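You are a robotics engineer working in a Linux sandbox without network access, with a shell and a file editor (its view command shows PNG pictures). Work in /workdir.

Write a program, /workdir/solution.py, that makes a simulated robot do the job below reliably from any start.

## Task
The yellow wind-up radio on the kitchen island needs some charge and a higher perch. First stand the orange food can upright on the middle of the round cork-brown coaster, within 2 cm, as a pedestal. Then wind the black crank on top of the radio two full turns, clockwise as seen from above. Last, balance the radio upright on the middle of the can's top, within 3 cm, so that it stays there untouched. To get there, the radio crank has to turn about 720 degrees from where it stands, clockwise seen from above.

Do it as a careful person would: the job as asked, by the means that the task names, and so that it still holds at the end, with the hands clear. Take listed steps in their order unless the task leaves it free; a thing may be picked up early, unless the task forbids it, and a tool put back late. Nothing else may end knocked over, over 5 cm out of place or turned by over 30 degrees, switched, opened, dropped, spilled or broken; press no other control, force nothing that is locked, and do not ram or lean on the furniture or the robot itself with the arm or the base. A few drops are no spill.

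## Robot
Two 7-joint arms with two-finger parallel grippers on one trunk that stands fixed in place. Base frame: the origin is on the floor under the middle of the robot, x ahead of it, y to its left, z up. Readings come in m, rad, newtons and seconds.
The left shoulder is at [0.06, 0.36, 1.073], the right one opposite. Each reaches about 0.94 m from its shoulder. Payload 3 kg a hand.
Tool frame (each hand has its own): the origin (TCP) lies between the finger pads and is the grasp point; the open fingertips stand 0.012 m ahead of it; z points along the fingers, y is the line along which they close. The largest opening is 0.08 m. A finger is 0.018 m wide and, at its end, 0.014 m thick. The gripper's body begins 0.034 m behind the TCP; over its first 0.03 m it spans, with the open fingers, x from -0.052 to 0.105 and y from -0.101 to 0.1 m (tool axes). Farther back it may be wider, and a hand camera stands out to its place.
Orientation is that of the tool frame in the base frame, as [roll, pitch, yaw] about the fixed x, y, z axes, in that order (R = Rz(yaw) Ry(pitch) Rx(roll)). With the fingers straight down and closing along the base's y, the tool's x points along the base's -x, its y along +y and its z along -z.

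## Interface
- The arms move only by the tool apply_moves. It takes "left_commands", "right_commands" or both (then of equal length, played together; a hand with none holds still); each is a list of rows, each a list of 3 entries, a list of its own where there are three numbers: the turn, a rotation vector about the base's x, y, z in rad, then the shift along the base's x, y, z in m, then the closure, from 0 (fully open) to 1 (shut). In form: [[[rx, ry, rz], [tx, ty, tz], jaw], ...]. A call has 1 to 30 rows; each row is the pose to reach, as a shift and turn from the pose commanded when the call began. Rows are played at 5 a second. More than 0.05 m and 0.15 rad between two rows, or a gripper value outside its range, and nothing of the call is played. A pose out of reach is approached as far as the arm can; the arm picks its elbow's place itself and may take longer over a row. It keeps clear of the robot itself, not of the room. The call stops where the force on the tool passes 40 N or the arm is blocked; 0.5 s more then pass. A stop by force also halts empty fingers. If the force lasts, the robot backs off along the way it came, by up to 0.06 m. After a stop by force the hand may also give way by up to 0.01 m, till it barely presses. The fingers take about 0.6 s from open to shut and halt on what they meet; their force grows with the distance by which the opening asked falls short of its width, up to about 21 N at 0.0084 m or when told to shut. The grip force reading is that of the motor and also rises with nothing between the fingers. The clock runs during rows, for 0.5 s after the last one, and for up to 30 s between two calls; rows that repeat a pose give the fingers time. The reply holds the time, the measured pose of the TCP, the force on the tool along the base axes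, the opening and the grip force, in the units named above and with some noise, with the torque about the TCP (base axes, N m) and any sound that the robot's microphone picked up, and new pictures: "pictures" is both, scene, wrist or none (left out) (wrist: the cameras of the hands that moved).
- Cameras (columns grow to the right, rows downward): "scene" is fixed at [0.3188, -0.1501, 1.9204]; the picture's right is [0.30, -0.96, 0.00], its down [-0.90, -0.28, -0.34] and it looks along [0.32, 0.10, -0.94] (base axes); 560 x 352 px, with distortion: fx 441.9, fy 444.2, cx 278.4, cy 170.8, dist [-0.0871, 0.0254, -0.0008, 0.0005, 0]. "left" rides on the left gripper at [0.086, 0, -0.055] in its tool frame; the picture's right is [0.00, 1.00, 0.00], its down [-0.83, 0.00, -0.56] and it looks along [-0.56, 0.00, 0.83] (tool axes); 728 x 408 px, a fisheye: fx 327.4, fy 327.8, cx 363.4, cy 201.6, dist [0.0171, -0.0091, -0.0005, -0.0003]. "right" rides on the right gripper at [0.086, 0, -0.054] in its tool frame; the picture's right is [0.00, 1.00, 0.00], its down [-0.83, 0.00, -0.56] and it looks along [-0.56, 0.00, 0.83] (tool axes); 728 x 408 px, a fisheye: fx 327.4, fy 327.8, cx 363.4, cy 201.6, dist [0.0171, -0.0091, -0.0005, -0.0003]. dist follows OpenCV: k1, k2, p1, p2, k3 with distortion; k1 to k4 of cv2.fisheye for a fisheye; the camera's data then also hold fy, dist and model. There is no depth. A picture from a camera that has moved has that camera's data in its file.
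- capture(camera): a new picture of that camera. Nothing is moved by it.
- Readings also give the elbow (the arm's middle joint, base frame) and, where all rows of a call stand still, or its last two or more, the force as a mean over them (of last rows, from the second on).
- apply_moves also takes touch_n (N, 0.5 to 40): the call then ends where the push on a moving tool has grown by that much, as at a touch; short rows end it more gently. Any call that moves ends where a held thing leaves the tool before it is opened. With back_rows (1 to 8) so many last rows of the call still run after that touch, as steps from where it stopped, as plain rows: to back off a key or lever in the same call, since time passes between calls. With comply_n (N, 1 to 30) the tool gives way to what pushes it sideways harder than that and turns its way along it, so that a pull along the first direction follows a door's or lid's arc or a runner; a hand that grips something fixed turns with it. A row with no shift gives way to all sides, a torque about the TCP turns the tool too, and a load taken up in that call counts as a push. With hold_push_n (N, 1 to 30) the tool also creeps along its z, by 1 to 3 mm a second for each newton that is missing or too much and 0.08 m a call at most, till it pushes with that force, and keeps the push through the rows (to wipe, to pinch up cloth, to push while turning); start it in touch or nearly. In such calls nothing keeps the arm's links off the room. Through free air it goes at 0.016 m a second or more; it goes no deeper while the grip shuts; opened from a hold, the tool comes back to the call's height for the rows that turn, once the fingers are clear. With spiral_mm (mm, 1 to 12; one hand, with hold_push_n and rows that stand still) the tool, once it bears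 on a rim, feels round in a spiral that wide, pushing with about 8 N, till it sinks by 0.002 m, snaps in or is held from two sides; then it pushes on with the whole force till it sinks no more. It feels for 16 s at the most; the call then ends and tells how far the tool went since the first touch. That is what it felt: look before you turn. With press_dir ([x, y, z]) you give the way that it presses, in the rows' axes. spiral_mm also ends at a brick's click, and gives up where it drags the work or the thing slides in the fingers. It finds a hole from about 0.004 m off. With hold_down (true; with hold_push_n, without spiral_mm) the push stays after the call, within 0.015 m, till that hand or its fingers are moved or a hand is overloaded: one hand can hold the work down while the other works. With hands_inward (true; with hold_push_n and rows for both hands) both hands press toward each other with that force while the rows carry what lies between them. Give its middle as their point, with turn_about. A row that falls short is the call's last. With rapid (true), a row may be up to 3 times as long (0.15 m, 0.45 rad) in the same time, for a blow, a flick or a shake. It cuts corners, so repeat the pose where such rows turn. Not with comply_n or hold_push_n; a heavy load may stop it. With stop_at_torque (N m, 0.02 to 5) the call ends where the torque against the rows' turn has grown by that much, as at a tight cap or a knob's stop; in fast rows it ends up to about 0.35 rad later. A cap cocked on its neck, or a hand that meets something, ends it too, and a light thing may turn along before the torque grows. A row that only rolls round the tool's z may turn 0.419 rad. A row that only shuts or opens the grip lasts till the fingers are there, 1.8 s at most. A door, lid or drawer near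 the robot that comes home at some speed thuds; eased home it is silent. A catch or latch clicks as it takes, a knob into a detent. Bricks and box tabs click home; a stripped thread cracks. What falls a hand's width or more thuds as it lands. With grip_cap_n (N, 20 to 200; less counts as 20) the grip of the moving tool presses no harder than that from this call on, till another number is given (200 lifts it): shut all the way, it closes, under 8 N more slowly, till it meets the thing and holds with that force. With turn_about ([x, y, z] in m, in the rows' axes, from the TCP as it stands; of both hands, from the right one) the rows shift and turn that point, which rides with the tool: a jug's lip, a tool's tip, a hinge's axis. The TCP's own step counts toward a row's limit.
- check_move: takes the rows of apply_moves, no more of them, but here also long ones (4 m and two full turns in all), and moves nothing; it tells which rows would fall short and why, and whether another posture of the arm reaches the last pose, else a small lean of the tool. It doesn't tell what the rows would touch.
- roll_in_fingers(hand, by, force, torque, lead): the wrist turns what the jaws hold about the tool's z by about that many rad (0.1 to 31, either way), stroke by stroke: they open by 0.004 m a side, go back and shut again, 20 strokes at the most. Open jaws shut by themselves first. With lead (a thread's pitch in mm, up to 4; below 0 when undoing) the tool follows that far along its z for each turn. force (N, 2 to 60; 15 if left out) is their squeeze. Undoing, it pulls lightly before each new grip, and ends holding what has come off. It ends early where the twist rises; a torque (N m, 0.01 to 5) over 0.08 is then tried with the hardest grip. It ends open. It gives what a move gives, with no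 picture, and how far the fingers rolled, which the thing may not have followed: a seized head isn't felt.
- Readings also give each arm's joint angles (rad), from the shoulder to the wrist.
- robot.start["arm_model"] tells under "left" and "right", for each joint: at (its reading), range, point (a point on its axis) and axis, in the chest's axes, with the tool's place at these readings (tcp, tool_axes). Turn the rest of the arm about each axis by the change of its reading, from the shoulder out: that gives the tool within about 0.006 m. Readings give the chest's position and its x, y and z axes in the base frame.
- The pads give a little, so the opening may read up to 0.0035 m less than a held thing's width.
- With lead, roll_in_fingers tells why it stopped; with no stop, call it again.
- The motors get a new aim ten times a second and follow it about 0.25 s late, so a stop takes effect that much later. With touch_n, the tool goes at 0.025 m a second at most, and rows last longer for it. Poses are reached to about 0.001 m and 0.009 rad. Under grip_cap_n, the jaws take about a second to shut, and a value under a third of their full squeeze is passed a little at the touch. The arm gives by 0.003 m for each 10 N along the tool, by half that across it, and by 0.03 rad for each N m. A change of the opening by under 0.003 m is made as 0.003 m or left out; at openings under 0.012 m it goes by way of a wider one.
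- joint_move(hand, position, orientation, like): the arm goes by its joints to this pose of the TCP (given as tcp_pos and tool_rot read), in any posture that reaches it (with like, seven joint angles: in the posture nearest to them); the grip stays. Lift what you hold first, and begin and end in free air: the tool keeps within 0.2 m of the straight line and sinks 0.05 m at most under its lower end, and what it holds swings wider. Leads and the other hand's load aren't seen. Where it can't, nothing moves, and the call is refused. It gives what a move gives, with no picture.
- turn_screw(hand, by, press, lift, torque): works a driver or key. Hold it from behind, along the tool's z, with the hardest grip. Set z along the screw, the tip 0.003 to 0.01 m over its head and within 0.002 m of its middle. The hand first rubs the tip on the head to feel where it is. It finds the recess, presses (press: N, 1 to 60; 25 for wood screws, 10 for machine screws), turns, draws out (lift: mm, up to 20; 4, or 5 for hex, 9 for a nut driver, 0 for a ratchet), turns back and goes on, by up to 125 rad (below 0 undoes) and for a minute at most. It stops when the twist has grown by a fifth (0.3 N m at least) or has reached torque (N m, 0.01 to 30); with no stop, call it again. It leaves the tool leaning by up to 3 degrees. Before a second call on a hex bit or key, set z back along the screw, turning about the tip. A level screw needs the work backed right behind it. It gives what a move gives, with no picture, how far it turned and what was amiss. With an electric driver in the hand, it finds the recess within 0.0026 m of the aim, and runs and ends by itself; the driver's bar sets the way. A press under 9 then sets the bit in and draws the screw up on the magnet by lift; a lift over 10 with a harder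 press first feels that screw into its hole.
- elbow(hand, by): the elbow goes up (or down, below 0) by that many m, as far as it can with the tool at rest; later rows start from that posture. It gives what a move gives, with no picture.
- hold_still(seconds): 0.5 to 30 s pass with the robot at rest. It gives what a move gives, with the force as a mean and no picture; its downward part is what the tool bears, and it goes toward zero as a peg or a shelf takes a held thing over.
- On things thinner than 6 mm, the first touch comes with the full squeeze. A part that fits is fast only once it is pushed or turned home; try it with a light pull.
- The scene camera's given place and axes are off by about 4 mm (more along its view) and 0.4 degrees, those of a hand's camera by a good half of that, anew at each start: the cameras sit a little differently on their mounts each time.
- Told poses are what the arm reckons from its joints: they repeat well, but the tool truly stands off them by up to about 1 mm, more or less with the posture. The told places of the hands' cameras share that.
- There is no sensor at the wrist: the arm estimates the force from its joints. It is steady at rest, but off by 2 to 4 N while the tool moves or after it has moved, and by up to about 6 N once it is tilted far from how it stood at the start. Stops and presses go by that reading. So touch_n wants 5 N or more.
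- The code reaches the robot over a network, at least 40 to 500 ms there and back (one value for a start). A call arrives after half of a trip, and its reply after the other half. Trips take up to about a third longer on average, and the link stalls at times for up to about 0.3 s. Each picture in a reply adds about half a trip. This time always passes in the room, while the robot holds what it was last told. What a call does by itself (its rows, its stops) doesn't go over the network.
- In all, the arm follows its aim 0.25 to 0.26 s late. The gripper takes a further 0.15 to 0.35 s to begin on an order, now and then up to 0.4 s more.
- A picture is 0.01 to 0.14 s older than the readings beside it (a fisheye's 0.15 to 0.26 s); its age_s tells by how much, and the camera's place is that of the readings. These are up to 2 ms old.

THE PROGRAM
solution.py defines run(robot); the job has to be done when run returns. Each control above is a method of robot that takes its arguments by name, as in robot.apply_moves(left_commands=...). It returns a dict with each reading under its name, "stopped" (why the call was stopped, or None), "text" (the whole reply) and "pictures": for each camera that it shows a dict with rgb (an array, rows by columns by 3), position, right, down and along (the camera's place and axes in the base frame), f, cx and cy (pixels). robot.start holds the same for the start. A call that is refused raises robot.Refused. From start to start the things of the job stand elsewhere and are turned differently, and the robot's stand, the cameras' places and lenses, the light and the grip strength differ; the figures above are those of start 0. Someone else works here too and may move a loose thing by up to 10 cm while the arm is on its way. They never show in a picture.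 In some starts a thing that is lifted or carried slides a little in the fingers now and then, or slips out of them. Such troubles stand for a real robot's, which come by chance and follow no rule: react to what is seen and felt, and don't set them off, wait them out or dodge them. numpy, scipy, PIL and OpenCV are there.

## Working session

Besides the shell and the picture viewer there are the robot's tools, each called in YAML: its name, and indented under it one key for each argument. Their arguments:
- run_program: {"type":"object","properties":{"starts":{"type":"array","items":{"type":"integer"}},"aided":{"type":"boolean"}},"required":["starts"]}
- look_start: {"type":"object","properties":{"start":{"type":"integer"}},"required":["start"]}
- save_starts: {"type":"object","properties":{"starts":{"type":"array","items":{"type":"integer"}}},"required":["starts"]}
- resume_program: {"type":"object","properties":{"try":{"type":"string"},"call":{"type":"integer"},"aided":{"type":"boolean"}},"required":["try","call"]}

Start 0 reads:
time_s: 0.0
left_tcp_pos: [0.5484, 0.1622, 1.2679]
left_tool_rot: [-3.14, 0.005, 3.141]
left_contact_force: [0.0, 0.0, 0.0]
left_ft_torque: [0.0, 0.0, 0.0]
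left_grip_width: 0.08
left_grip_force: 0.0
left_joint angles: [0.307, -0.091, 0.073, 1.67, 0.007, 1.557, 0.38]
left_elbow: [0.109, 0.3381, 1.3949]
right_tcp_pos: [0.4993, -0.37, 1.225]
right_tool_rot: [3.141, 0.0, -3.14]
right_contact_force: [0.0, 0.0, 0.0]
right_ft_torque: [0.0, 0.0, 0.0]
right_grip_width: 0.08
right_grip_force: 0.1
right_joint angles: [0.023, -0.379, -0.037, 2.072, -0.014, 1.447, -0.012]
right_elbow: [0.0201, -0.3643, 1.397]
chest position: [0.0001, -0.0, 1.0731]
chest axes: [[1.0, 0.0, 0.0], [0.0, 1.0, 0.0], [0.0, 0.0, 1.0]]
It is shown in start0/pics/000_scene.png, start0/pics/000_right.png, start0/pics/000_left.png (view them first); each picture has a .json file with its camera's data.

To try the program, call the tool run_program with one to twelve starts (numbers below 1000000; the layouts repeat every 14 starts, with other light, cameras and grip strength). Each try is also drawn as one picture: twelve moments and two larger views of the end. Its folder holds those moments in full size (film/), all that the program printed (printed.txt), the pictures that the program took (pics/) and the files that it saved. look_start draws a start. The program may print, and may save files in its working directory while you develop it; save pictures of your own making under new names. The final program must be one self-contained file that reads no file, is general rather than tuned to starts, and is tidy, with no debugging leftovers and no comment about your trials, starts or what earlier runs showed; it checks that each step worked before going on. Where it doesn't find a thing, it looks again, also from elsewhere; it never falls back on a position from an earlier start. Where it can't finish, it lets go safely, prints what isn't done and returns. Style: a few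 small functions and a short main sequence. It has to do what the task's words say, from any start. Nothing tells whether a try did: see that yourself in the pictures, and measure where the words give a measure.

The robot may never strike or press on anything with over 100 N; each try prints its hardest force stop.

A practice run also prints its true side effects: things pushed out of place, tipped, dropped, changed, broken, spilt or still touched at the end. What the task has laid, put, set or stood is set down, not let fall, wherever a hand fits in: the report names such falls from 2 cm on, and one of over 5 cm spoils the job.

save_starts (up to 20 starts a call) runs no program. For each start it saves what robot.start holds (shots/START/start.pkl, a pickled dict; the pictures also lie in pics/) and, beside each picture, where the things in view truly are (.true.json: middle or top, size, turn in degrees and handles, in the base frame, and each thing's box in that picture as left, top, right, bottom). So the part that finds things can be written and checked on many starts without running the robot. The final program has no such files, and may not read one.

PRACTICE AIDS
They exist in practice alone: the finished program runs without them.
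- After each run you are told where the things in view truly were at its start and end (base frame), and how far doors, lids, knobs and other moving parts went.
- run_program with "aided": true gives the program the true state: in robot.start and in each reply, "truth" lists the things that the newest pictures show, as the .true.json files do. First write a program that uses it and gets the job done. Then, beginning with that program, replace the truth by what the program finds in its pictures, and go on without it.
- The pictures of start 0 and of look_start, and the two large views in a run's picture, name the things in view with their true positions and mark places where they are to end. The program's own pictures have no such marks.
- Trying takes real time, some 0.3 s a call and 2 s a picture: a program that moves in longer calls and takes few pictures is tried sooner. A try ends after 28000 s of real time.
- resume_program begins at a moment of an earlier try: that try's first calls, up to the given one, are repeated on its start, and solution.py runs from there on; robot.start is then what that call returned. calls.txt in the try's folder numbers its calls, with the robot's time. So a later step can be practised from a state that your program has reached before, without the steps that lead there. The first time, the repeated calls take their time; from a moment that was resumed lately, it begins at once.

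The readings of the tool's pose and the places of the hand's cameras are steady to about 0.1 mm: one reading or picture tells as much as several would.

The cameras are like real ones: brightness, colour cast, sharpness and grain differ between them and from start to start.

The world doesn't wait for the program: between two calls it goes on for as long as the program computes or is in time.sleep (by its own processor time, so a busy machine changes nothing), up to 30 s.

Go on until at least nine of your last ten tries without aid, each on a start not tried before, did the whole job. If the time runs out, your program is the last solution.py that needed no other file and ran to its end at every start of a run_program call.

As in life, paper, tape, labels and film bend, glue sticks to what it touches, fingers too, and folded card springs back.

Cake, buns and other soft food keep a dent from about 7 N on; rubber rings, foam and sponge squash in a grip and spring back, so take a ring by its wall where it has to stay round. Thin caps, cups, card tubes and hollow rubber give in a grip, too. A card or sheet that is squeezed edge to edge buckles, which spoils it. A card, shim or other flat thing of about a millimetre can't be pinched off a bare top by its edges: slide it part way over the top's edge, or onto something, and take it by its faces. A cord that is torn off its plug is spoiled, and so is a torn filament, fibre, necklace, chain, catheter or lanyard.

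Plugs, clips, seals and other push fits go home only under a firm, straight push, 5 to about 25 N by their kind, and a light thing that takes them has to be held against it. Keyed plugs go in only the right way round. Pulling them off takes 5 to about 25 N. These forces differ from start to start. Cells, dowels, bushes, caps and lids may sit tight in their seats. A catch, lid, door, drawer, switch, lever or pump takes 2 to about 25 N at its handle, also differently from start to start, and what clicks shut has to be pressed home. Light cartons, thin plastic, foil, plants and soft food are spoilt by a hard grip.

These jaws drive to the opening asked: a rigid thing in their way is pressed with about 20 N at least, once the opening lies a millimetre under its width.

```bash
cd /workdir; ls -laR . | head -50; cat start0/pics/*.json; nproc; python3 -c "import cv2, numpy, scipy; print(cv2.__version__, numpy.__version__, scipy.__version__)"
```

```text
.:
total 16
drwxr-xr-x  4 agent agent 4096 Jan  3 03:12 .
drwxr-xr-x 22 root  root  4096 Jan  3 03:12 ..
drwxr-xr-x  2 agent agent 4096 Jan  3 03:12 pics
drwxr-xr-x  3 agent agent 4096 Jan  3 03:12 start0

./pics:
total 8
drwxr-xr-x 2 agent agent 4096 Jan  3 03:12 .
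drwxr-xr-x 4 agent agent 4096 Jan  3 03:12 ..

./start0:
total 12
drwxr-xr-x 3 agent agent 4096 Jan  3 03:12 .
drwxr-xr-x 4 agent agent 4096 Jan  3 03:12 ..
drwxr-xr-x 2 agent agent 4096 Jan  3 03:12 pics

./start0/pics:
total 1168
drwxr-xr-x 2 agent agent   4096 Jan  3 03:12 .
drwxr-xr-x 3 agent agent   4096 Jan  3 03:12 ..
-rw-r--r-- 1 agent agent    273 Jan  1  1970 000_left.json
-rw-r--r-- 1 agent agent 422377 Jan  1  1970 000_left.png
-rw-r--r-- 1 agent agent    274 Jan  1  1970 000_right.json
-rw-r--r-- 1 agent agent 422461 Jan  1  1970 000_right.png
-rw-r--r-- 1 agent agent    277 Jan  1  1970 000_scene.json
-rw-r--r-- 1 agent agent 319888 Jan  1  1970 000_scene.png
{"position": [0.4623, 0.1632, 1.3217], "right": [-0.0002, 1.0, -0.0016], "down": [0.824, 0.0011, 0.5667], "along": [0.5667, -0.0012, -0.824], "f": 327.4, "cx": 363.4, "cy": 201.6, "fy": 327.8, "dist": [0.0171, -0.0091, -0.0005, -0.0003], "model": "fisheye", "age_s": 0.244}{"position": [0.4123, -0.3714, 1.2789], "right": [-0.0006, 1.0, 0.0002], "down": [0.8263, 0.0005, 0.5631], "along": [0.5631, 0.0005, -0.8263], "f": 327.4, "cx": 363.4, "cy": 201.6, "fy": 327.8, "dist": [0.0171, -0.0091, -0.0005, -0.0003], "model": "fisheye", "age_s": 0.197}{"position": [0.3188, -0.1501, 1.9204], "right": [0.2954, -0.9554, 0.0], "down": [-0.8999, -0.2782, -0.3357], "along": [0.3207, 0.0992, -0.942], "f": 441.9, "cx": 278.4, "cy": 170.8, "fy": 444.2, "dist": [-0.0871, 0.0254, -0.0008, 0.0005, 0], "model": "radial", "age_s": 0.051}2
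4.12.0 2.3.5 1.16.1
```

View /workdir/start0/pics/000_scene.png

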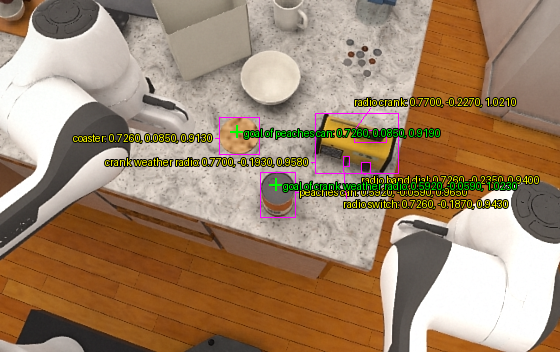

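View /workdir/start0/pics/000_right.png

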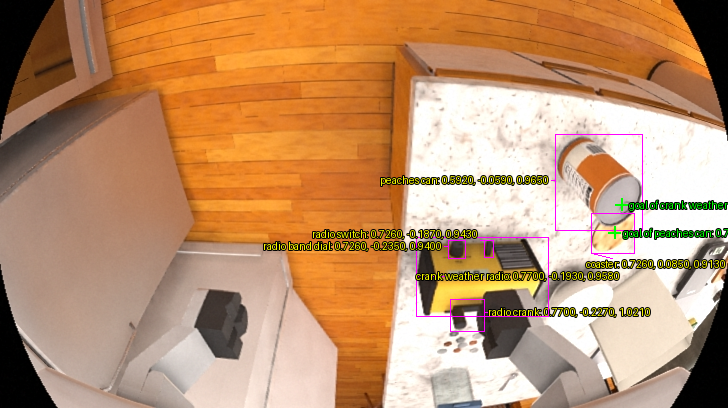

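View /workdir/start0/pics/000_left.png

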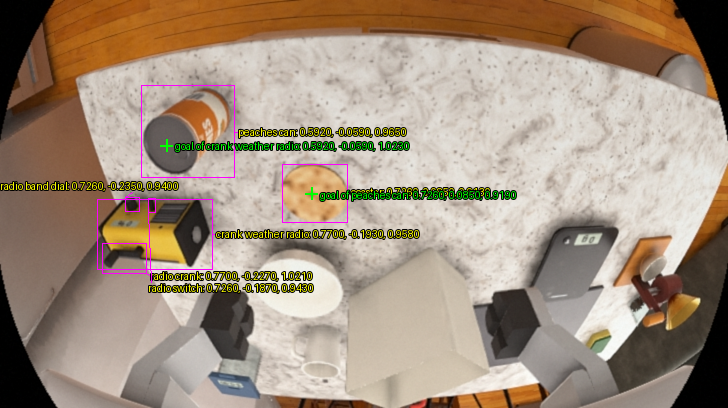

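save_starts:
  starts: [0,1,2,3,4,5,6,7,8,9,10,11,12,13,14,15,16,17,18,19]

```text
shots/0: start.pkl, pics/000_scene.true.json, pics/000_right.true.json, pics/000_left.true.json
shots/1: start.pkl, pics/000_scene.true.json, pics/000_right.true.json, pics/000_left.true.json
shots/2: start.pkl, pics/000_scene.true.json, pics/000_right.true.json, pics/000_left.true.json
shots/3: start.pkl, pics/000_scene.true.json, pics/000_right.true.json, pics/000_left.true.json
shots/4: start.pkl, pics/000_scene.true.json, pics/000_right.true.json, pics/000_left.true.json
shots/5: start.pkl, pics/000_scene.true.json, pics/000_right.true.json, pics/000_left.true.json
shots/6: start.pkl, pics/000_scene.true.json, pics/000_right.true.json, pics/000_left.true.json
shots/7: start.pkl, pics/000_scene.true.json, pics/000_right.true.json, pics/000_left.true.json
shots/8: start.pkl, pics/000_scene.true.json, pics/000_right.true.json, pics/000_left.true.json
shots/9: start.pkl, pics/000_scene.true.json, pics/000_right.true.json, pics/000_left.true.json
shots/10: start.pkl, pics/000_scene.true.json, pics/000_right.true.json, pics/000_left.true.json
shots/11: start.pkl, pics/000_scene.true.json, pics/000_right.true.json, pics/000_left.true.json
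shots/12: start.pkl, pics/000_scene.true.json, pics/000_right.true.json, pics/000_left.true.json
shots/13: start.pkl, pics/000_scene.true.json, pics/000_right.true.json, pics/000_left.true.json
shots/14: start.pkl, pics/000_scene.true.json, pics/000_right.true.json, pics/000_left.true.json
shots/15: start.pkl, pics/000_scene.true.json, pics/000_right.true.json, pics/000_left.true.json
shots/16: start.pkl, pics/000_scene.true.json, pics/000_right.true.json, pics/000_left.true.json
shots/17: start.pkl, pics/000_scene.true.json, pics/000_right.true.json, pics/000_left.true.json
shots/18: start.pkl, pics/000_scene.true.json, pics/000_right.true.json, pics/000_left.true.json
shots/19: start.pkl, pics/000_scene.true.json, pics/000_right.true.json, pics/000_left.true.json
```

```bash
cd /workdir; ls shots/0 shots/0/pics; cat shots/0/pics/000_scene.true.json; echo; python3 -c "
import pickle
s=pickle.load(open('shots/0/start.pkl','rb'))
for k,v in s.items():
    if k=='pictures':
        for c,p in v.items(): print(c,{a:(b if a!='rgb' else b.shape) for a,b in p.items()})
    else: print(k,':',v)
"
```

```text
shots/0:
pics
start.pkl

shots/0/pics:
000_left.json
000_left.png
000_left.true.json
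000_right.json
000_right.png
000_right.true.json
000_scene.json
000_scene.png
000_scene.true.json
{"time_s": 0.0, "things": [{"name": "peaches can", "centre": [0.592, -0.059, 0.965], "size": [0.074, 0.072, 0.11], "yaw": 148.0, "tilt": 0, "foot_top_z": [0.91, 1.02], "box": [260, 172, 295, 217]}, {"name": "coaster", "centre": [0.726, 0.085, 0.913], "size": [0.1, 0.1, 0.006], "yaw": -170.0, "tilt": 0, "foot_top_z": [0.91, 0.916], "box": [219, 117, 259, 154]}, {"name": "radio crank", "centre": [0.77, -0.227, 1.021], "handles": [[0.77, -0.243, 1.031]], "moves": "turns", "axis": [0.0, 0.0, -1.0], "pivot": [0.77, -0.195, 1.01], "now": -0.0, "shut_open": [0.0, 360.0], "box": [354, 130, 386, 142]}, {"name": "crank weather radio", "centre": [0.77, -0.193, 0.958], "size": [0.18, 0.074, 0.097], "yaw": -90.0, "tilt": 0, "foot_top_z": [0.91, 1.006], "box": [315, 113, 398, 173]}, {"name": "radio band dial", "centre": [0.726, -0.235, 0.94], "handles": [[0.723, -0.235, 0.94]], "moves": "turns", "axis": [1.0, 0.0, 0.0], "pivot": [0.735, -0.235, 0.94], "now": 0.0, "shut_open": [0.0, 120.0], "box": [361, 162, 370, 173]}, {"name": "radio switch", "centre": [0.726, -0.187, 0.943], "handles": [[0.717, -0.187, 0.94]], "moves": "turns", "axis": [0.0, 1.0, 0.0], "pivot": [0.735, -0.187, 0.945], "now": -0.0, "shut_open": [0.0, 30.0], "box": [343, 156, 349, 166]}]}
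stopped : None
text : time_s: 0.0
left_tcp_pos: [0.5484, 0.1622, 1.2679]
left_tool_rot: [-3.14, 0.005, 3.141]
left_contact_force: [0.0, 0.0, 0.0]
left_ft_torque: [0.0, 0.0, 0.0]
left_grip_width: 0.08
left_grip_force: 0.0
left_joint angles: [0.307, -0.091, 0.073, 1.67, 0.007, 1.557, 0.38]
left_elbow: [0.109, 0.3381, 1.3949]
right_tcp_pos: [0.4993, -0.37, 1.225]
right_tool_rot: [3.141, 0.0, -3.14]
right_contact_force: [0.0, 0.0, 0.0]
right_ft_torque: [0.0, 0.0, 0.0]
right_grip_width: 0.08
right_grip_force: 0.1
right_joint angles: [0.023, -0.379, -0.037, 2.072, -0.014, 1.447, -0.012]
right_elbow: [0.0201, -0.3643, 1.397]
chest position: [0.0001, -0.0, 1.0731]
chest axes: [[1.0, 0.0, 0.0], [0.0, 1.0, 0.0], [0.0, 0.0, 1.0]]
time_s : 0.0
left_tcp_pos : [0.5484, 0.1622, 1.2679]
left_tool_rot : [-3.14, 0.005, 3.141]
left_contact_force : [0.0, 0.0, 0.0]
left_ft_torque : [0.0, 0.0, 0.0]
left_grip_width : 0.08
left_grip_force : 0.0
left_joint angles : [0.307, -0.091, 0.073, 1.67, 0.007, 1.557, 0.38]
left_elbow : [0.109, 0.3381, 1.3949]
right_tcp_pos : [0.4993, -0.37, 1.225]
right_tool_rot : [3.141, 0.0, -3.14]
right_contact_force : [0.0, 0.0, 0.0]
right_ft_torque : [0.0, 0.0, 0.0]
right_grip_width : 0.08
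right_grip_force : 0.1
right_joint angles : [0.023, -0.379, -0.037, 2.072, -0.014, 1.447, -0.012]
right_elbow : [0.0201, -0.3643, 1.397]
chest position : [0.0001, -0.0, 1.0731]
chest axes : [[1.0, 0.0, 0.0], [0.0, 1.0, 0.0], [0.0, 0.0, 1.0]]
scene {'position': array([ 0.3188, -0.1501,  1.9204]), 'right': array([ 0.2954, -0.9554,  0.    ]), 'down': array([-0.8999, -0.2782, -0.3357]), 'along': array([ 0.3207,  0.0992, -0.942 ]), 'f': 441.9, 'cx': 278.4, 'cy': 170.8, 'fy': 444.2, 'dist': array([-0.0871,  0.0254, -0.0008,  0.0005,  0.    ]), 'model': 'radial', 'age_s': 0.051, 'rgb': (352, 560, 3)}
right {'position': array([ 0.4123, -0.3714,  1.2789]), 'right': array([-6.e-04,  1.e+00,  2.e-04]), 'down': array([8.263e-01, 5.000e-04, 5.631e-01]), 'along': array([ 5.631e-01,  5.000e-04, -8.263e-01]), 'f': 327.4, 'cx': 363.4, 'cy': 201.6, 'fy': 327.8, 'dist': array([ 0.0171, -0.0091, -0.0005, -0.0003]), 'model': 'fisheye', 'age_s': 0.197, 'rgb': (408, 728, 3)}
left {'position': array([0.4623, 0.1632, 1.3217]), 'right': array([-2.0e-04,  1.0e+00, -1.6e-03]), 'down': array([0.824 , 0.0011, 0.5667]), 'along': array([ 0.5667, -0.0012, -0.824 ]), 'f': 327.4, 'cx': 363.4, 'cy': 201.6, 'fy': 327.8, 'dist': array([ 0.0171, -0.0091, -0.0005, -0.0003]), 'model': 'fisheye', 'age_s': 0.244, 'rgb': (408, 728, 3)}
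arm_model : {'left': {'at': [0.30753, -0.09146, 0.07278, 1.67063, 0.00663, 1.55701, 0.38066], 'range': [[-2.86234, 2.86234], [-1.72788, 1.72788], [-2.86234, 2.86234], [0.10472, 3.03687], [-2.86234, 2.86234], [-0.57596, 3.12414], [-3.64774, 2.07694]], 'point': [[0.06, 0.36, 0.0], [0.06, 0.36, 0.0], [0.0325, 0.3687, 0.3147], [0.1087, 0.3382, 0.3222], [0.4658, 0.195, 0.4014], [0.4658, 0.195, 0.4014], [0.548, 0.1622, 0.2949]], 'axis': [[0.0, 0.0, -1.0], [0.3027, 0.9531, 0.0], [0.0871, -0.0277, -0.9958], [0.3709, 0.9286, 0.0066], [-0.9286, 0.3709, 0.0086], [0.3709, 0.9287, 0.0001], [-0.0048, 0.0018, 1.0]], 'slides': [False, False, False, False, False, False, False], 'tcp': [0.5485, 0.162, 0.1949], 'tool_axes': [[-1.0, -0.0008, -0.0048], [-0.0008, 1.0, -0.0018], [0.0048, -0.0018, -1.0]]}, 'right': {'at': [0.02251, -0.37821, -0.03718, 2.07171, -0.01361, 1.4474, -0.01152], 'range': [[-2.86234, 2.86234], [-1.72788, 1.72788], [-2.86234, 2.86234], [0.10472, 3.03687], [-2.86234, 2.86234], [-0.57596, 3.12414], [-3.64774, 2.07694]], 'point': [[0.06, -0.36, 0.0], [0.06, -0.36, 0.0], [-0.0566, -0.3626, 0.2937], [0.02, -0.364, 0.3241], [0.4112, -0.3692, 0.3589], [0.4112, -0.3692, 0.3589], [0.4993, -0.3701, 0.252]], 'axis': [[0.0, 0.0, 1.0], [-0.0225, 0.9997, 0.0], [-0.3691, -0.0083, 0.9293], [0.0121, 0.9998, 0.0137], [0.9924, -0.0103, -0.1226], [0.0104, 0.9999, 0.0003], [0.0005, 0.0003, -1.0]], 'slides': [False, False, False, False, False, False, False], 'tcp': [0.4993, -0.3701, 0.152], 'tool_axes': [[-1.0, -0.001, -0.0005], [-0.001, 1.0, 0.0003], [0.0005, 0.0003, -1.0]]}}
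```

```bash
cd /workdir; mkdir -p dev; python3 -c "
import pickle, numpy as np, cv2
for name,rng in (('a',range(0,9)),('b',range(9,18))):
    ims=[]
    for i in rng:
        s=pickle.load(open(f'shots/{i}/start.pkl','rb'))
        im=s['pictures']['scene']['rgb'][:,:,::-1].copy()
        cv2.putText(im,str(i),(5,25),0,0.9,(0,255,0),2)
        ims.append(im)
    cv2.imwrite(f'dev/scene_{name}.png',np.vstack([np.hstack(ims[j:j+3]) for j in (0,3,6)]))
"
```

```text
(no output)
```

View /workdir/dev/scene_a.png

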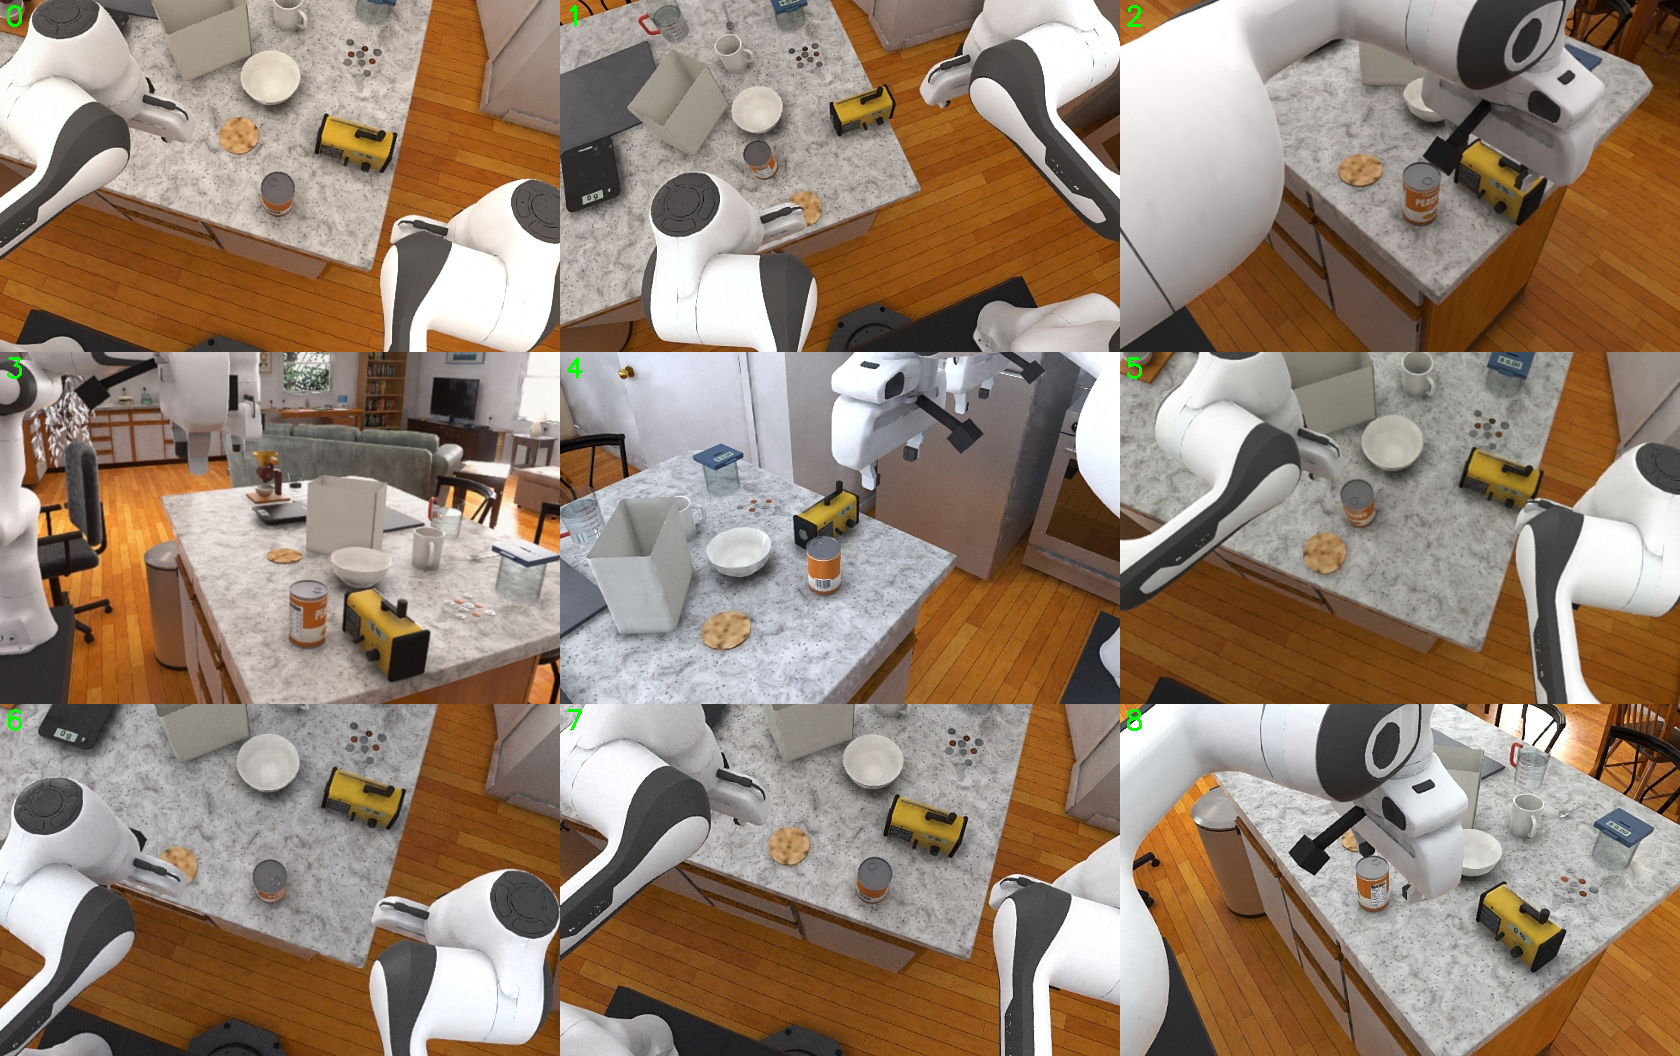

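View /workdir/dev/scene_b.png

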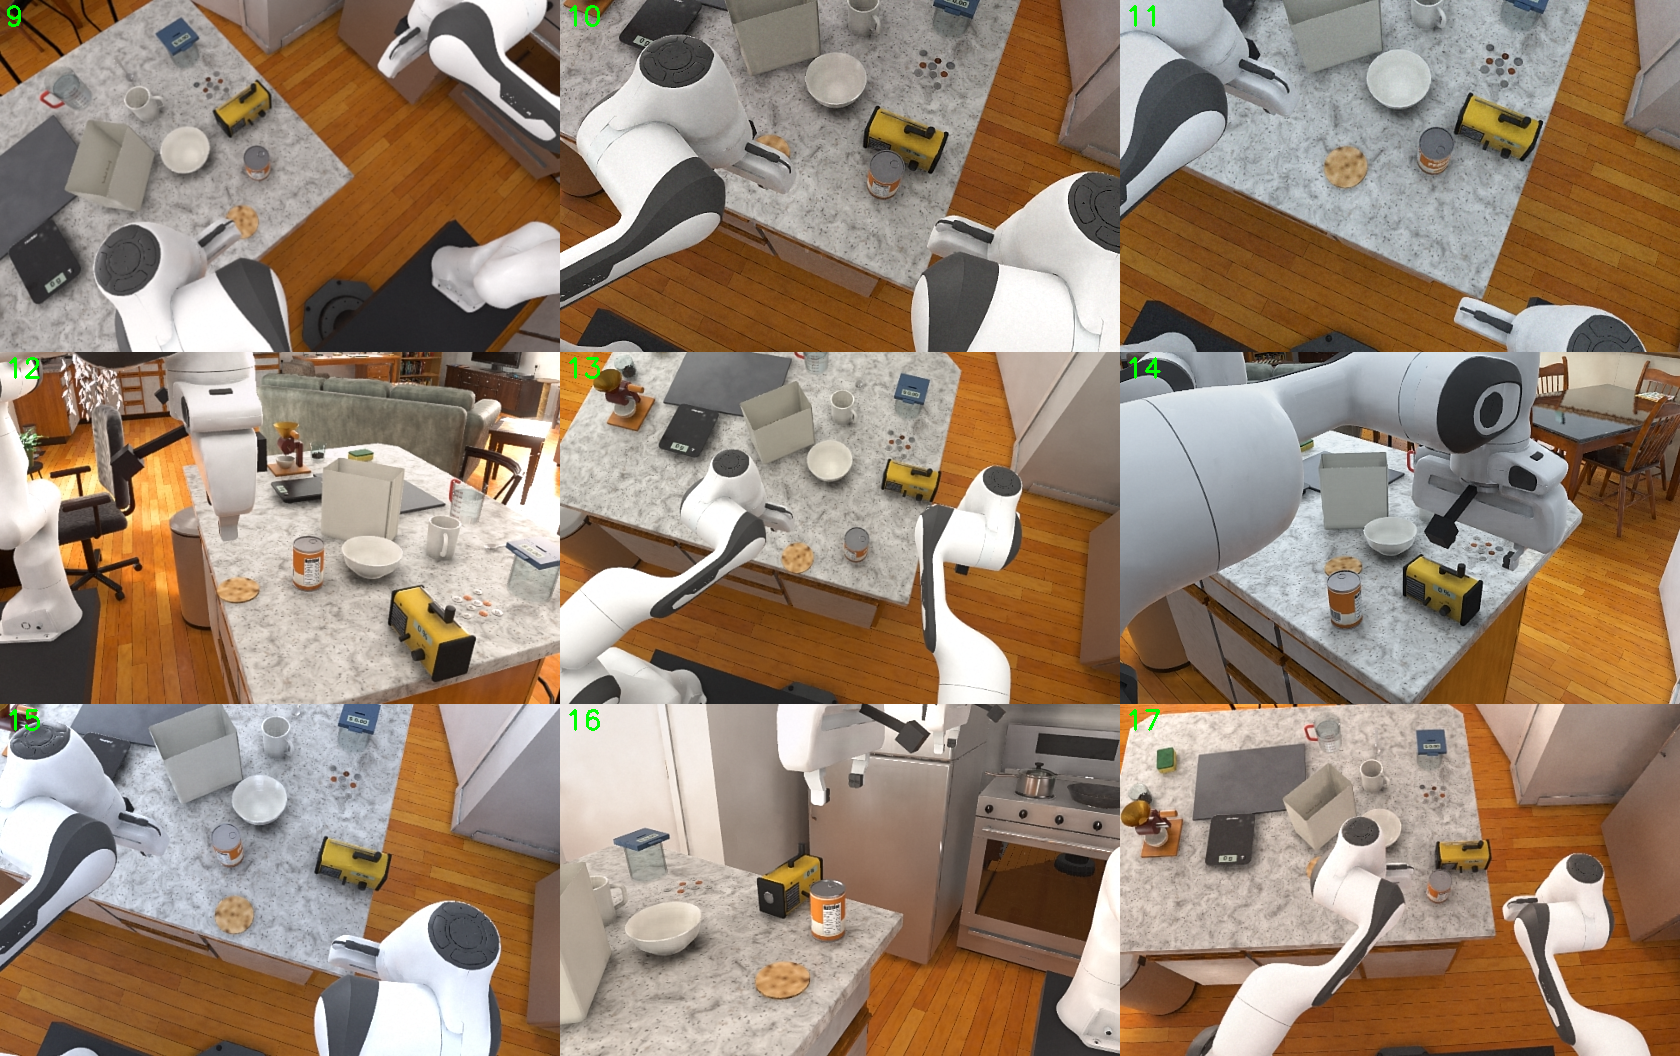

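```bash
cd /workdir; python3 -c "
import json,pickle
for i in range(20):
    T={}
    for c in ('scene','left','right'):
        for t in json.load(open(f'shots/{i}/pics/000_{c}.true.json'))['things']: T.setdefault(t['name'],t)
    s=pickle.load(open(f'shots/{i}/start.pkl','rb'))
    print(i, 'L',s['left_tcp_pos'],'R',s['right_tcp_pos'],s['chest position'], s['pictures']['scene']['position'])
    for n,t in T.items():
        if 'size' in t: print('   ',n,t['centre'],t['size'],t['yaw'],t['foot_top_z'])
        elif 'crank' in n: print('   ',n,t['pivot'],t['handles'],t['now'])
"
```

```text
0 L [0.5484, 0.1622, 1.2679] R [0.4993, -0.37, 1.225] [0.0001, -0.0, 1.0731] [ 0.3188 -0.1501  1.9204]
    peaches can [0.592, -0.059, 0.965] [0.074, 0.072, 0.11] 148.0 [0.91, 1.02]
    coaster [0.726, 0.085, 0.913] [0.1, 0.1, 0.006] -170.0 [0.91, 0.916]
    radio crank [0.77, -0.195, 1.01] [[0.77, -0.243, 1.031]] -0.0
    crank weather radio [0.77, -0.193, 0.958] [0.18, 0.074, 0.097] -90.0 [0.91, 1.006]
1 L [0.4546, 0.1701, 1.2548] R [0.5599, -0.2823, 1.3148] [0.0001, 0.0001, 1.073] [0.3192 0.0616 1.8608]
    peaches can [0.722, 0.134, 0.965] [0.074, 0.072, 0.11] 32.0 [0.91, 1.02]
    coaster [0.567, 0.069, 0.913] [0.1, 0.1, 0.006] 54.0 [0.91, 0.916]
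    radio crank [0.771, -0.184, 1.01] [[0.771, -0.232, 1.031]] -0.0
    crank weather radio [0.771, -0.182, 0.958] [0.18, 0.074, 0.097] -90.0 [0.91, 1.006]
2 L [0.5891, 0.1223, 1.229] R [0.5136, -0.3465, 1.2606] [0.0, -0.0002, 1.073] [ 0.1811 -0.5295  1.6095]
    peaches can [0.615, -0.154, 0.965] [0.074, 0.072, 0.11] -7.0 [0.91, 1.02]
    coaster [0.608, 0.022, 0.913] [0.1, 0.1, 0.006] 152.0 [0.91, 0.916]
    radio crank [0.764, -0.235, 1.01] [[0.764, -0.283, 1.031]] -0.0
    crank weather radio [0.764, -0.233, 0.958] [0.18, 0.074, 0.097] -90.0 [0.91, 1.006]
    cereal bowl [0.88, 0.05, 0.941] [0.15, 0.143, 0.061] 180.0 [0.91, 0.971]
3 L [0.6166, 0.175, 1.2323] R [0.4146, -0.3315, 1.3231] [0.0001, 0.0, 1.073] [ 0.3395 -0.8072  1.4067]
    peaches can [0.655, -0.134, 0.965] [0.074, 0.072, 0.11] 54.0 [0.91, 1.02]
    coaster [0.758, 0.254, 0.913] [0.1, 0.1, 0.006] 156.0 [0.91, 0.916]
    radio crank [0.767, -0.223, 1.01] [[0.767, -0.271, 1.031]] -0.0
    crank weather radio [0.767, -0.221, 0.958] [0.18, 0.074, 0.097] -90.0 [0.91, 1.006]
    cereal bowl [0.88, 0.05, 0.941] [0.15, 0.143, 0.061] 180.0 [0.91, 0.971]
4 L [0.4685, 0.1264, 1.3304] R [0.4981, -0.1857, 1.3246] [-0.0001, 0.0002, 1.073] [0.2005 0.5703 1.6043]
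    peaches can [0.686, 0.024, 0.965] [0.074, 0.072, 0.11] 92.0 [0.91, 1.02]
    coaster [0.753, 0.252, 0.913] [0.1, 0.1, 0.006] 73.0 [0.91, 0.916]
    radio crank [0.805, -0.126, 1.01] [[0.805, -0.174, 1.031]] -0.0
    crank weather radio [0.805, -0.124, 0.958] [0.18, 0.074, 0.097] -90.0 [0.91, 1.006]
5 L [0.6156, 0.2277, 1.2385] R [0.6453, -0.2512, 1.2243] [-0.0002, 0.0, 1.0731] [ 0.3432 -0.0723  1.8824]
    peaches can [0.697, 0.159, 0.965] [0.074, 0.072, 0.11] -89.0 [0.91, 1.02]
    coaster [0.575, 0.196, 0.913] [0.1, 0.1, 0.006] 65.0 [0.91, 0.916]
    radio crank [0.887, -0.124, 1.01] [[0.887, -0.172, 1.031]] -0.0
    crank weather radio [0.887, -0.122, 0.958] [0.18, 0.074, 0.097] -90.0 [0.91, 1.006]
    cereal bowl [0.88, 0.15, 0.941] [0.15, 0.143, 0.061] 180.0 [0.91, 0.971]
6 L [0.4874, 0.2389, 1.2258] R [0.5446, -0.2402, 1.2259] [-0.0002, 0.0002, 1.0729] [ 0.3937 -0.0376  1.9158]
    peaches can [0.605, 0.049, 0.965] [0.074, 0.072, 0.11] -21.0 [0.91, 1.02]
    coaster [0.579, 0.275, 0.913] [0.1, 0.1, 0.006] -1.0 [0.91, 0.916]
    radio crank [0.868, -0.089, 1.01] [[0.868, -0.137, 1.031]] -0.0
    crank weather radio [0.868, -0.087, 0.958] [0.18, 0.074, 0.097] -90.0 [0.91, 1.006]
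7 L [0.4918, 0.2063, 1.2991] R [0.5076, -0.3296, 1.2403] [-0.0001, 0.0002, 1.0731] [ 0.2567 -0.0869  1.8941]
    peaches can [0.581, -0.049, 0.965] [0.074, 0.072, 0.11] 133.0 [0.91, 1.02]
    coaster [0.616, 0.173, 0.913] [0.1, 0.1, 0.006] 142.0 [0.91, 0.916]
    radio crank [0.755, -0.12, 1.01] [[0.755, -0.168, 1.031]] -0.0
    crank weather radio [0.755, -0.118, 0.958] [0.18, 0.074, 0.097] -90.0 [0.91, 1.006]
8 L [0.4467, 0.1891, 1.318] R [0.4614, -0.1499, 1.3224] [0.0001, -0.0, 1.073] [ 0.2462 -0.4648  1.677 ]
    peaches can [0.617, 0.14, 0.965] [0.074, 0.072, 0.11] 117.0 [0.91, 1.02]
    coaster [0.708, 0.346, 0.913] [0.1, 0.1, 0.006] 16.0 [0.91, 0.916]
    radio crank [0.804, -0.131, 1.01] [[0.804, -0.179, 1.031]] -0.0
    crank weather radio [0.804, -0.129, 0.958] [0.18, 0.074, 0.097] -90.0 [0.91, 1.006]
9 L [0.5314, 0.2153, 1.2707] R [0.5833, -0.3819, 1.2974] [-0.0, 0.0, 1.0731] [0.4245 0.1094 1.8757]
    peaches can [0.706, -0.041, 0.965] [0.074, 0.072, 0.11] -1.0 [0.91, 1.02]
    coaster [0.61, 0.099, 0.913] [0.1, 0.1, 0.006] -81.0 [0.91, 0.916]
    radio crank [0.881, -0.121, 1.01] [[0.881, -0.169, 1.031]] -0.0
    crank weather radio [0.881, -0.119, 0.958] [0.18, 0.074, 0.097] -90.0 [0.91, 1.006]
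10 L [0.5007, 0.146, 1.2361] R [0.4958, -0.2556, 1.2743] [0.0001, -0.0001, 1.0729] [ 0.3269 -0.1106  1.8629]
    peaches can [0.693, -0.05, 0.965] [0.074, 0.072, 0.11] 41.0 [0.91, 1.02]
    coaster [0.656, 0.225, 0.913] [0.1, 0.1, 0.006] 94.0 [0.91, 0.916]
    radio crank [0.797, -0.059, 1.01] [[0.797, -0.107, 1.031]] -0.0
    crank weather radio [0.797, -0.057, 0.958] [0.18, 0.074, 0.097] -90.0 [0.91, 1.006]
11 L [0.6017, 0.2327, 1.2879] R [0.4477, -0.2769, 1.2243] [0.0002, -0.0, 1.0729] [ 0.4212 -0.1042  1.8769]
    peaches can [0.747, -0.044, 0.965] [0.074, 0.072, 0.11] -36.0 [0.91, 1.02]
    coaster [0.65, 0.133, 0.913] [0.1, 0.1, 0.006] -80.0 [0.91, 0.916]
    radio crank [0.861, -0.151, 1.01] [[0.861, -0.199, 1.031]] -0.0
    crank weather radio [0.861, -0.149, 0.958] [0.18, 0.074, 0.097] -90.0 [0.91, 1.006]
12 L [0.5168, 0.1593, 1.295] R [0.4597, -0.2885, 1.3081] [-0.0, 0.0001, 1.073] [ 0.3958 -0.7432  1.5129]
    peaches can [0.711, 0.095, 0.965] [0.074, 0.072, 0.11] 123.0 [0.91, 1.02]
    coaster [0.543, 0.112, 0.913] [0.1, 0.1, 0.006] -77.0 [0.91, 0.916]
    radio crank [0.855, -0.189, 1.01] [[0.855, -0.237, 1.031]] -0.0
    crank weather radio [0.855, -0.187, 0.958] [0.18, 0.074, 0.097] -90.0 [0.91, 1.006]
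13 L [0.5117, 0.1704, 1.2248] R [0.5889, -0.3155, 1.267] [-0.0, 0.0, 1.0731] [ 0.154  -0.1515  2.2159]
    peaches can [0.618, -0.063, 0.965] [0.074, 0.072, 0.11] 18.0 [0.91, 1.02]
    coaster [0.546, 0.105, 0.913] [0.1, 0.1, 0.006] -82.0 [0.91, 0.916]
    radio crank [0.886, -0.173, 1.01] [[0.886, -0.221, 1.031]] -0.0
    crank weather radio [0.886, -0.171, 0.958] [0.18, 0.074, 0.097] -90.0 [0.91, 1.006]
14 L [0.4769, 0.088, 1.2396] R [0.5165, -0.4059, 1.2852] [0.0001, 0.0001, 1.0731] [ 0.0679 -0.6293  1.5978]
    peaches can [0.592, -0.059, 0.965] [0.074, 0.072, 0.11] 148.0 [0.91, 1.02]
    coaster [0.726, 0.085, 0.913] [0.1, 0.1, 0.006] -170.0 [0.91, 0.916]
    radio crank [0.77, -0.195, 1.01] [[0.77, -0.243, 1.031]] -0.0
    crank weather radio [0.77, -0.193, 0.958] [0.18, 0.074, 0.097] -90.0 [0.91, 1.006]
15 L [0.5565, 0.2481, 1.2358] R [0.4657, -0.2588, 1.2373] [0.0001, -0.0002, 1.073] [ 0.3347 -0.109   1.8705]
    peaches can [0.722, 0.134, 0.965] [0.074, 0.072, 0.11] 32.0 [0.91, 1.02]
    coaster [0.567, 0.069, 0.913] [0.1, 0.1, 0.006] 54.0 [0.91, 0.916]
    radio crank [0.771, -0.184, 1.01] [[0.771, -0.232, 1.031]] -0.0
    crank weather radio [0.771, -0.182, 0.958] [0.18, 0.074, 0.097] -90.0 [0.91, 1.006]
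16 L [0.4841, 0.034, 1.2853] R [0.4658, -0.3907, 1.2859] [0.0001, 0.0001, 1.0731] [0.2291 0.4851 1.4129]
    peaches can [0.615, -0.154, 0.965] [0.074, 0.072, 0.11] -7.0 [0.91, 1.02]
    coaster [0.608, 0.022, 0.913] [0.1, 0.1, 0.006] 152.0 [0.91, 0.916]
    radio crank [0.764, -0.235, 1.01] [[0.764, -0.283, 1.031]] -0.0
    crank weather radio [0.764, -0.233, 0.958] [0.18, 0.074, 0.097] -90.0 [0.91, 1.006]
17 L [0.5201, 0.0767, 1.294] R [0.4404, -0.3352, 1.2625] [0.0, 0.0002, 1.0732] [0.1158 0.0337 2.2662]
    peaches can [0.655, -0.134, 0.965] [0.074, 0.072, 0.11] 54.0 [0.91, 1.02]
    coaster [0.758, 0.254, 0.913] [0.1, 0.1, 0.006] 156.0 [0.91, 0.916]
    radio crank [0.767, -0.223, 1.01] [[0.767, -0.271, 1.031]] -0.0
    crank weather radio [0.767, -0.221, 0.958] [0.18, 0.074, 0.097] -90.0 [0.91, 1.006]
18 L [0.5809, 0.2826, 1.2279] R [0.5615, -0.3021, 1.2461] [-0.0, -0.0001, 1.0731] [-0.1261  1.0983  2.0337]
    peaches can [0.686, 0.024, 0.965] [0.074, 0.072, 0.11] 92.0 [0.91, 1.02]
    coaster [0.753, 0.252, 0.913] [0.1, 0.1, 0.006] 73.0 [0.91, 0.916]
    radio crank [0.805, -0.126, 1.01] [[0.805, -0.174, 1.031]] -0.0
    crank weather radio [0.805, -0.124, 0.958] [0.18, 0.074, 0.097] -90.0 [0.91, 1.006]
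19 L [0.5364, 0.2852, 1.3094] R [0.5847, -0.206, 1.27] [0.0, -0.0, 1.0727] [0.2152 0.0244 2.2085]
    peaches can [0.697, 0.159, 0.965] [0.074, 0.072, 0.11] -89.0 [0.91, 1.02]
    coaster [0.575, 0.196, 0.913] [0.1, 0.1, 0.006] 65.0 [0.91, 0.916]
    radio crank [0.887, -0.124, 1.01] [[0.887, -0.172, 1.031]] -0.0
    crank weather radio [0.887, -0.122, 0.958] [0.18, 0.074, 0.097] -90.0 [0.91, 1.006]
```

```bash
cd /workdir; python3 -c "
import pickle, numpy as np, cv2, json
ims=[]
for i,c in [(3,'scene'),(12,'scene'),(8,'scene'),(14,'scene'),(4,'scene'),(16,'scene'),(11,'scene'),(1,'right'),(5,'right'),(6,'right'),(13,'right'),(19,'right')]:
    s=pickle.load(open(f'shots/{i}/start.pkl','rb'))
    im=s['pictures'][c]['rgb'][:,:,::-1].copy()
    t=[t for t in json.load(open(f'shots/{i}/pics/000_{c}.true.json'))['things'] if t['name']=='crank weather radio']
    if not t: ims.append(np.zeros((400,400,3),np.uint8)); continue
    b=t[0]['box']; cx,cy=(b[0]+b[2])//2,(b[1]+b[3])//2; r=max(b[2]-b[0],b[3]-b[1])*0.65
    M=np.array([[200/r,0,200-cx*200/r],[0,200/r,200-cy*200/r]])
    ims.append(cv2.warpAffine(im,M,(400,400),flags=cv2.INTER_CUBIC))
cv2.imwrite('dev/radio.png',np.vstack([np.hstack(ims[j:j+4]) for j in (0,4,8)]))
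ims=[]
for i in (1,4,8,11,16,19):
    s=pickle.load(open(f'shots/{i}/start.pkl','rb'))
    ims.append(np.hstack([s['pictures'][c]['rgb'][:,:,::-1] for c in ('right','left')]))
cv2.imwrite('dev/wrist.png',cv2.resize(np.vstack(ims[:4]),None,fx=0.9,fy=0.9))
"
```

```text
(no output)
```

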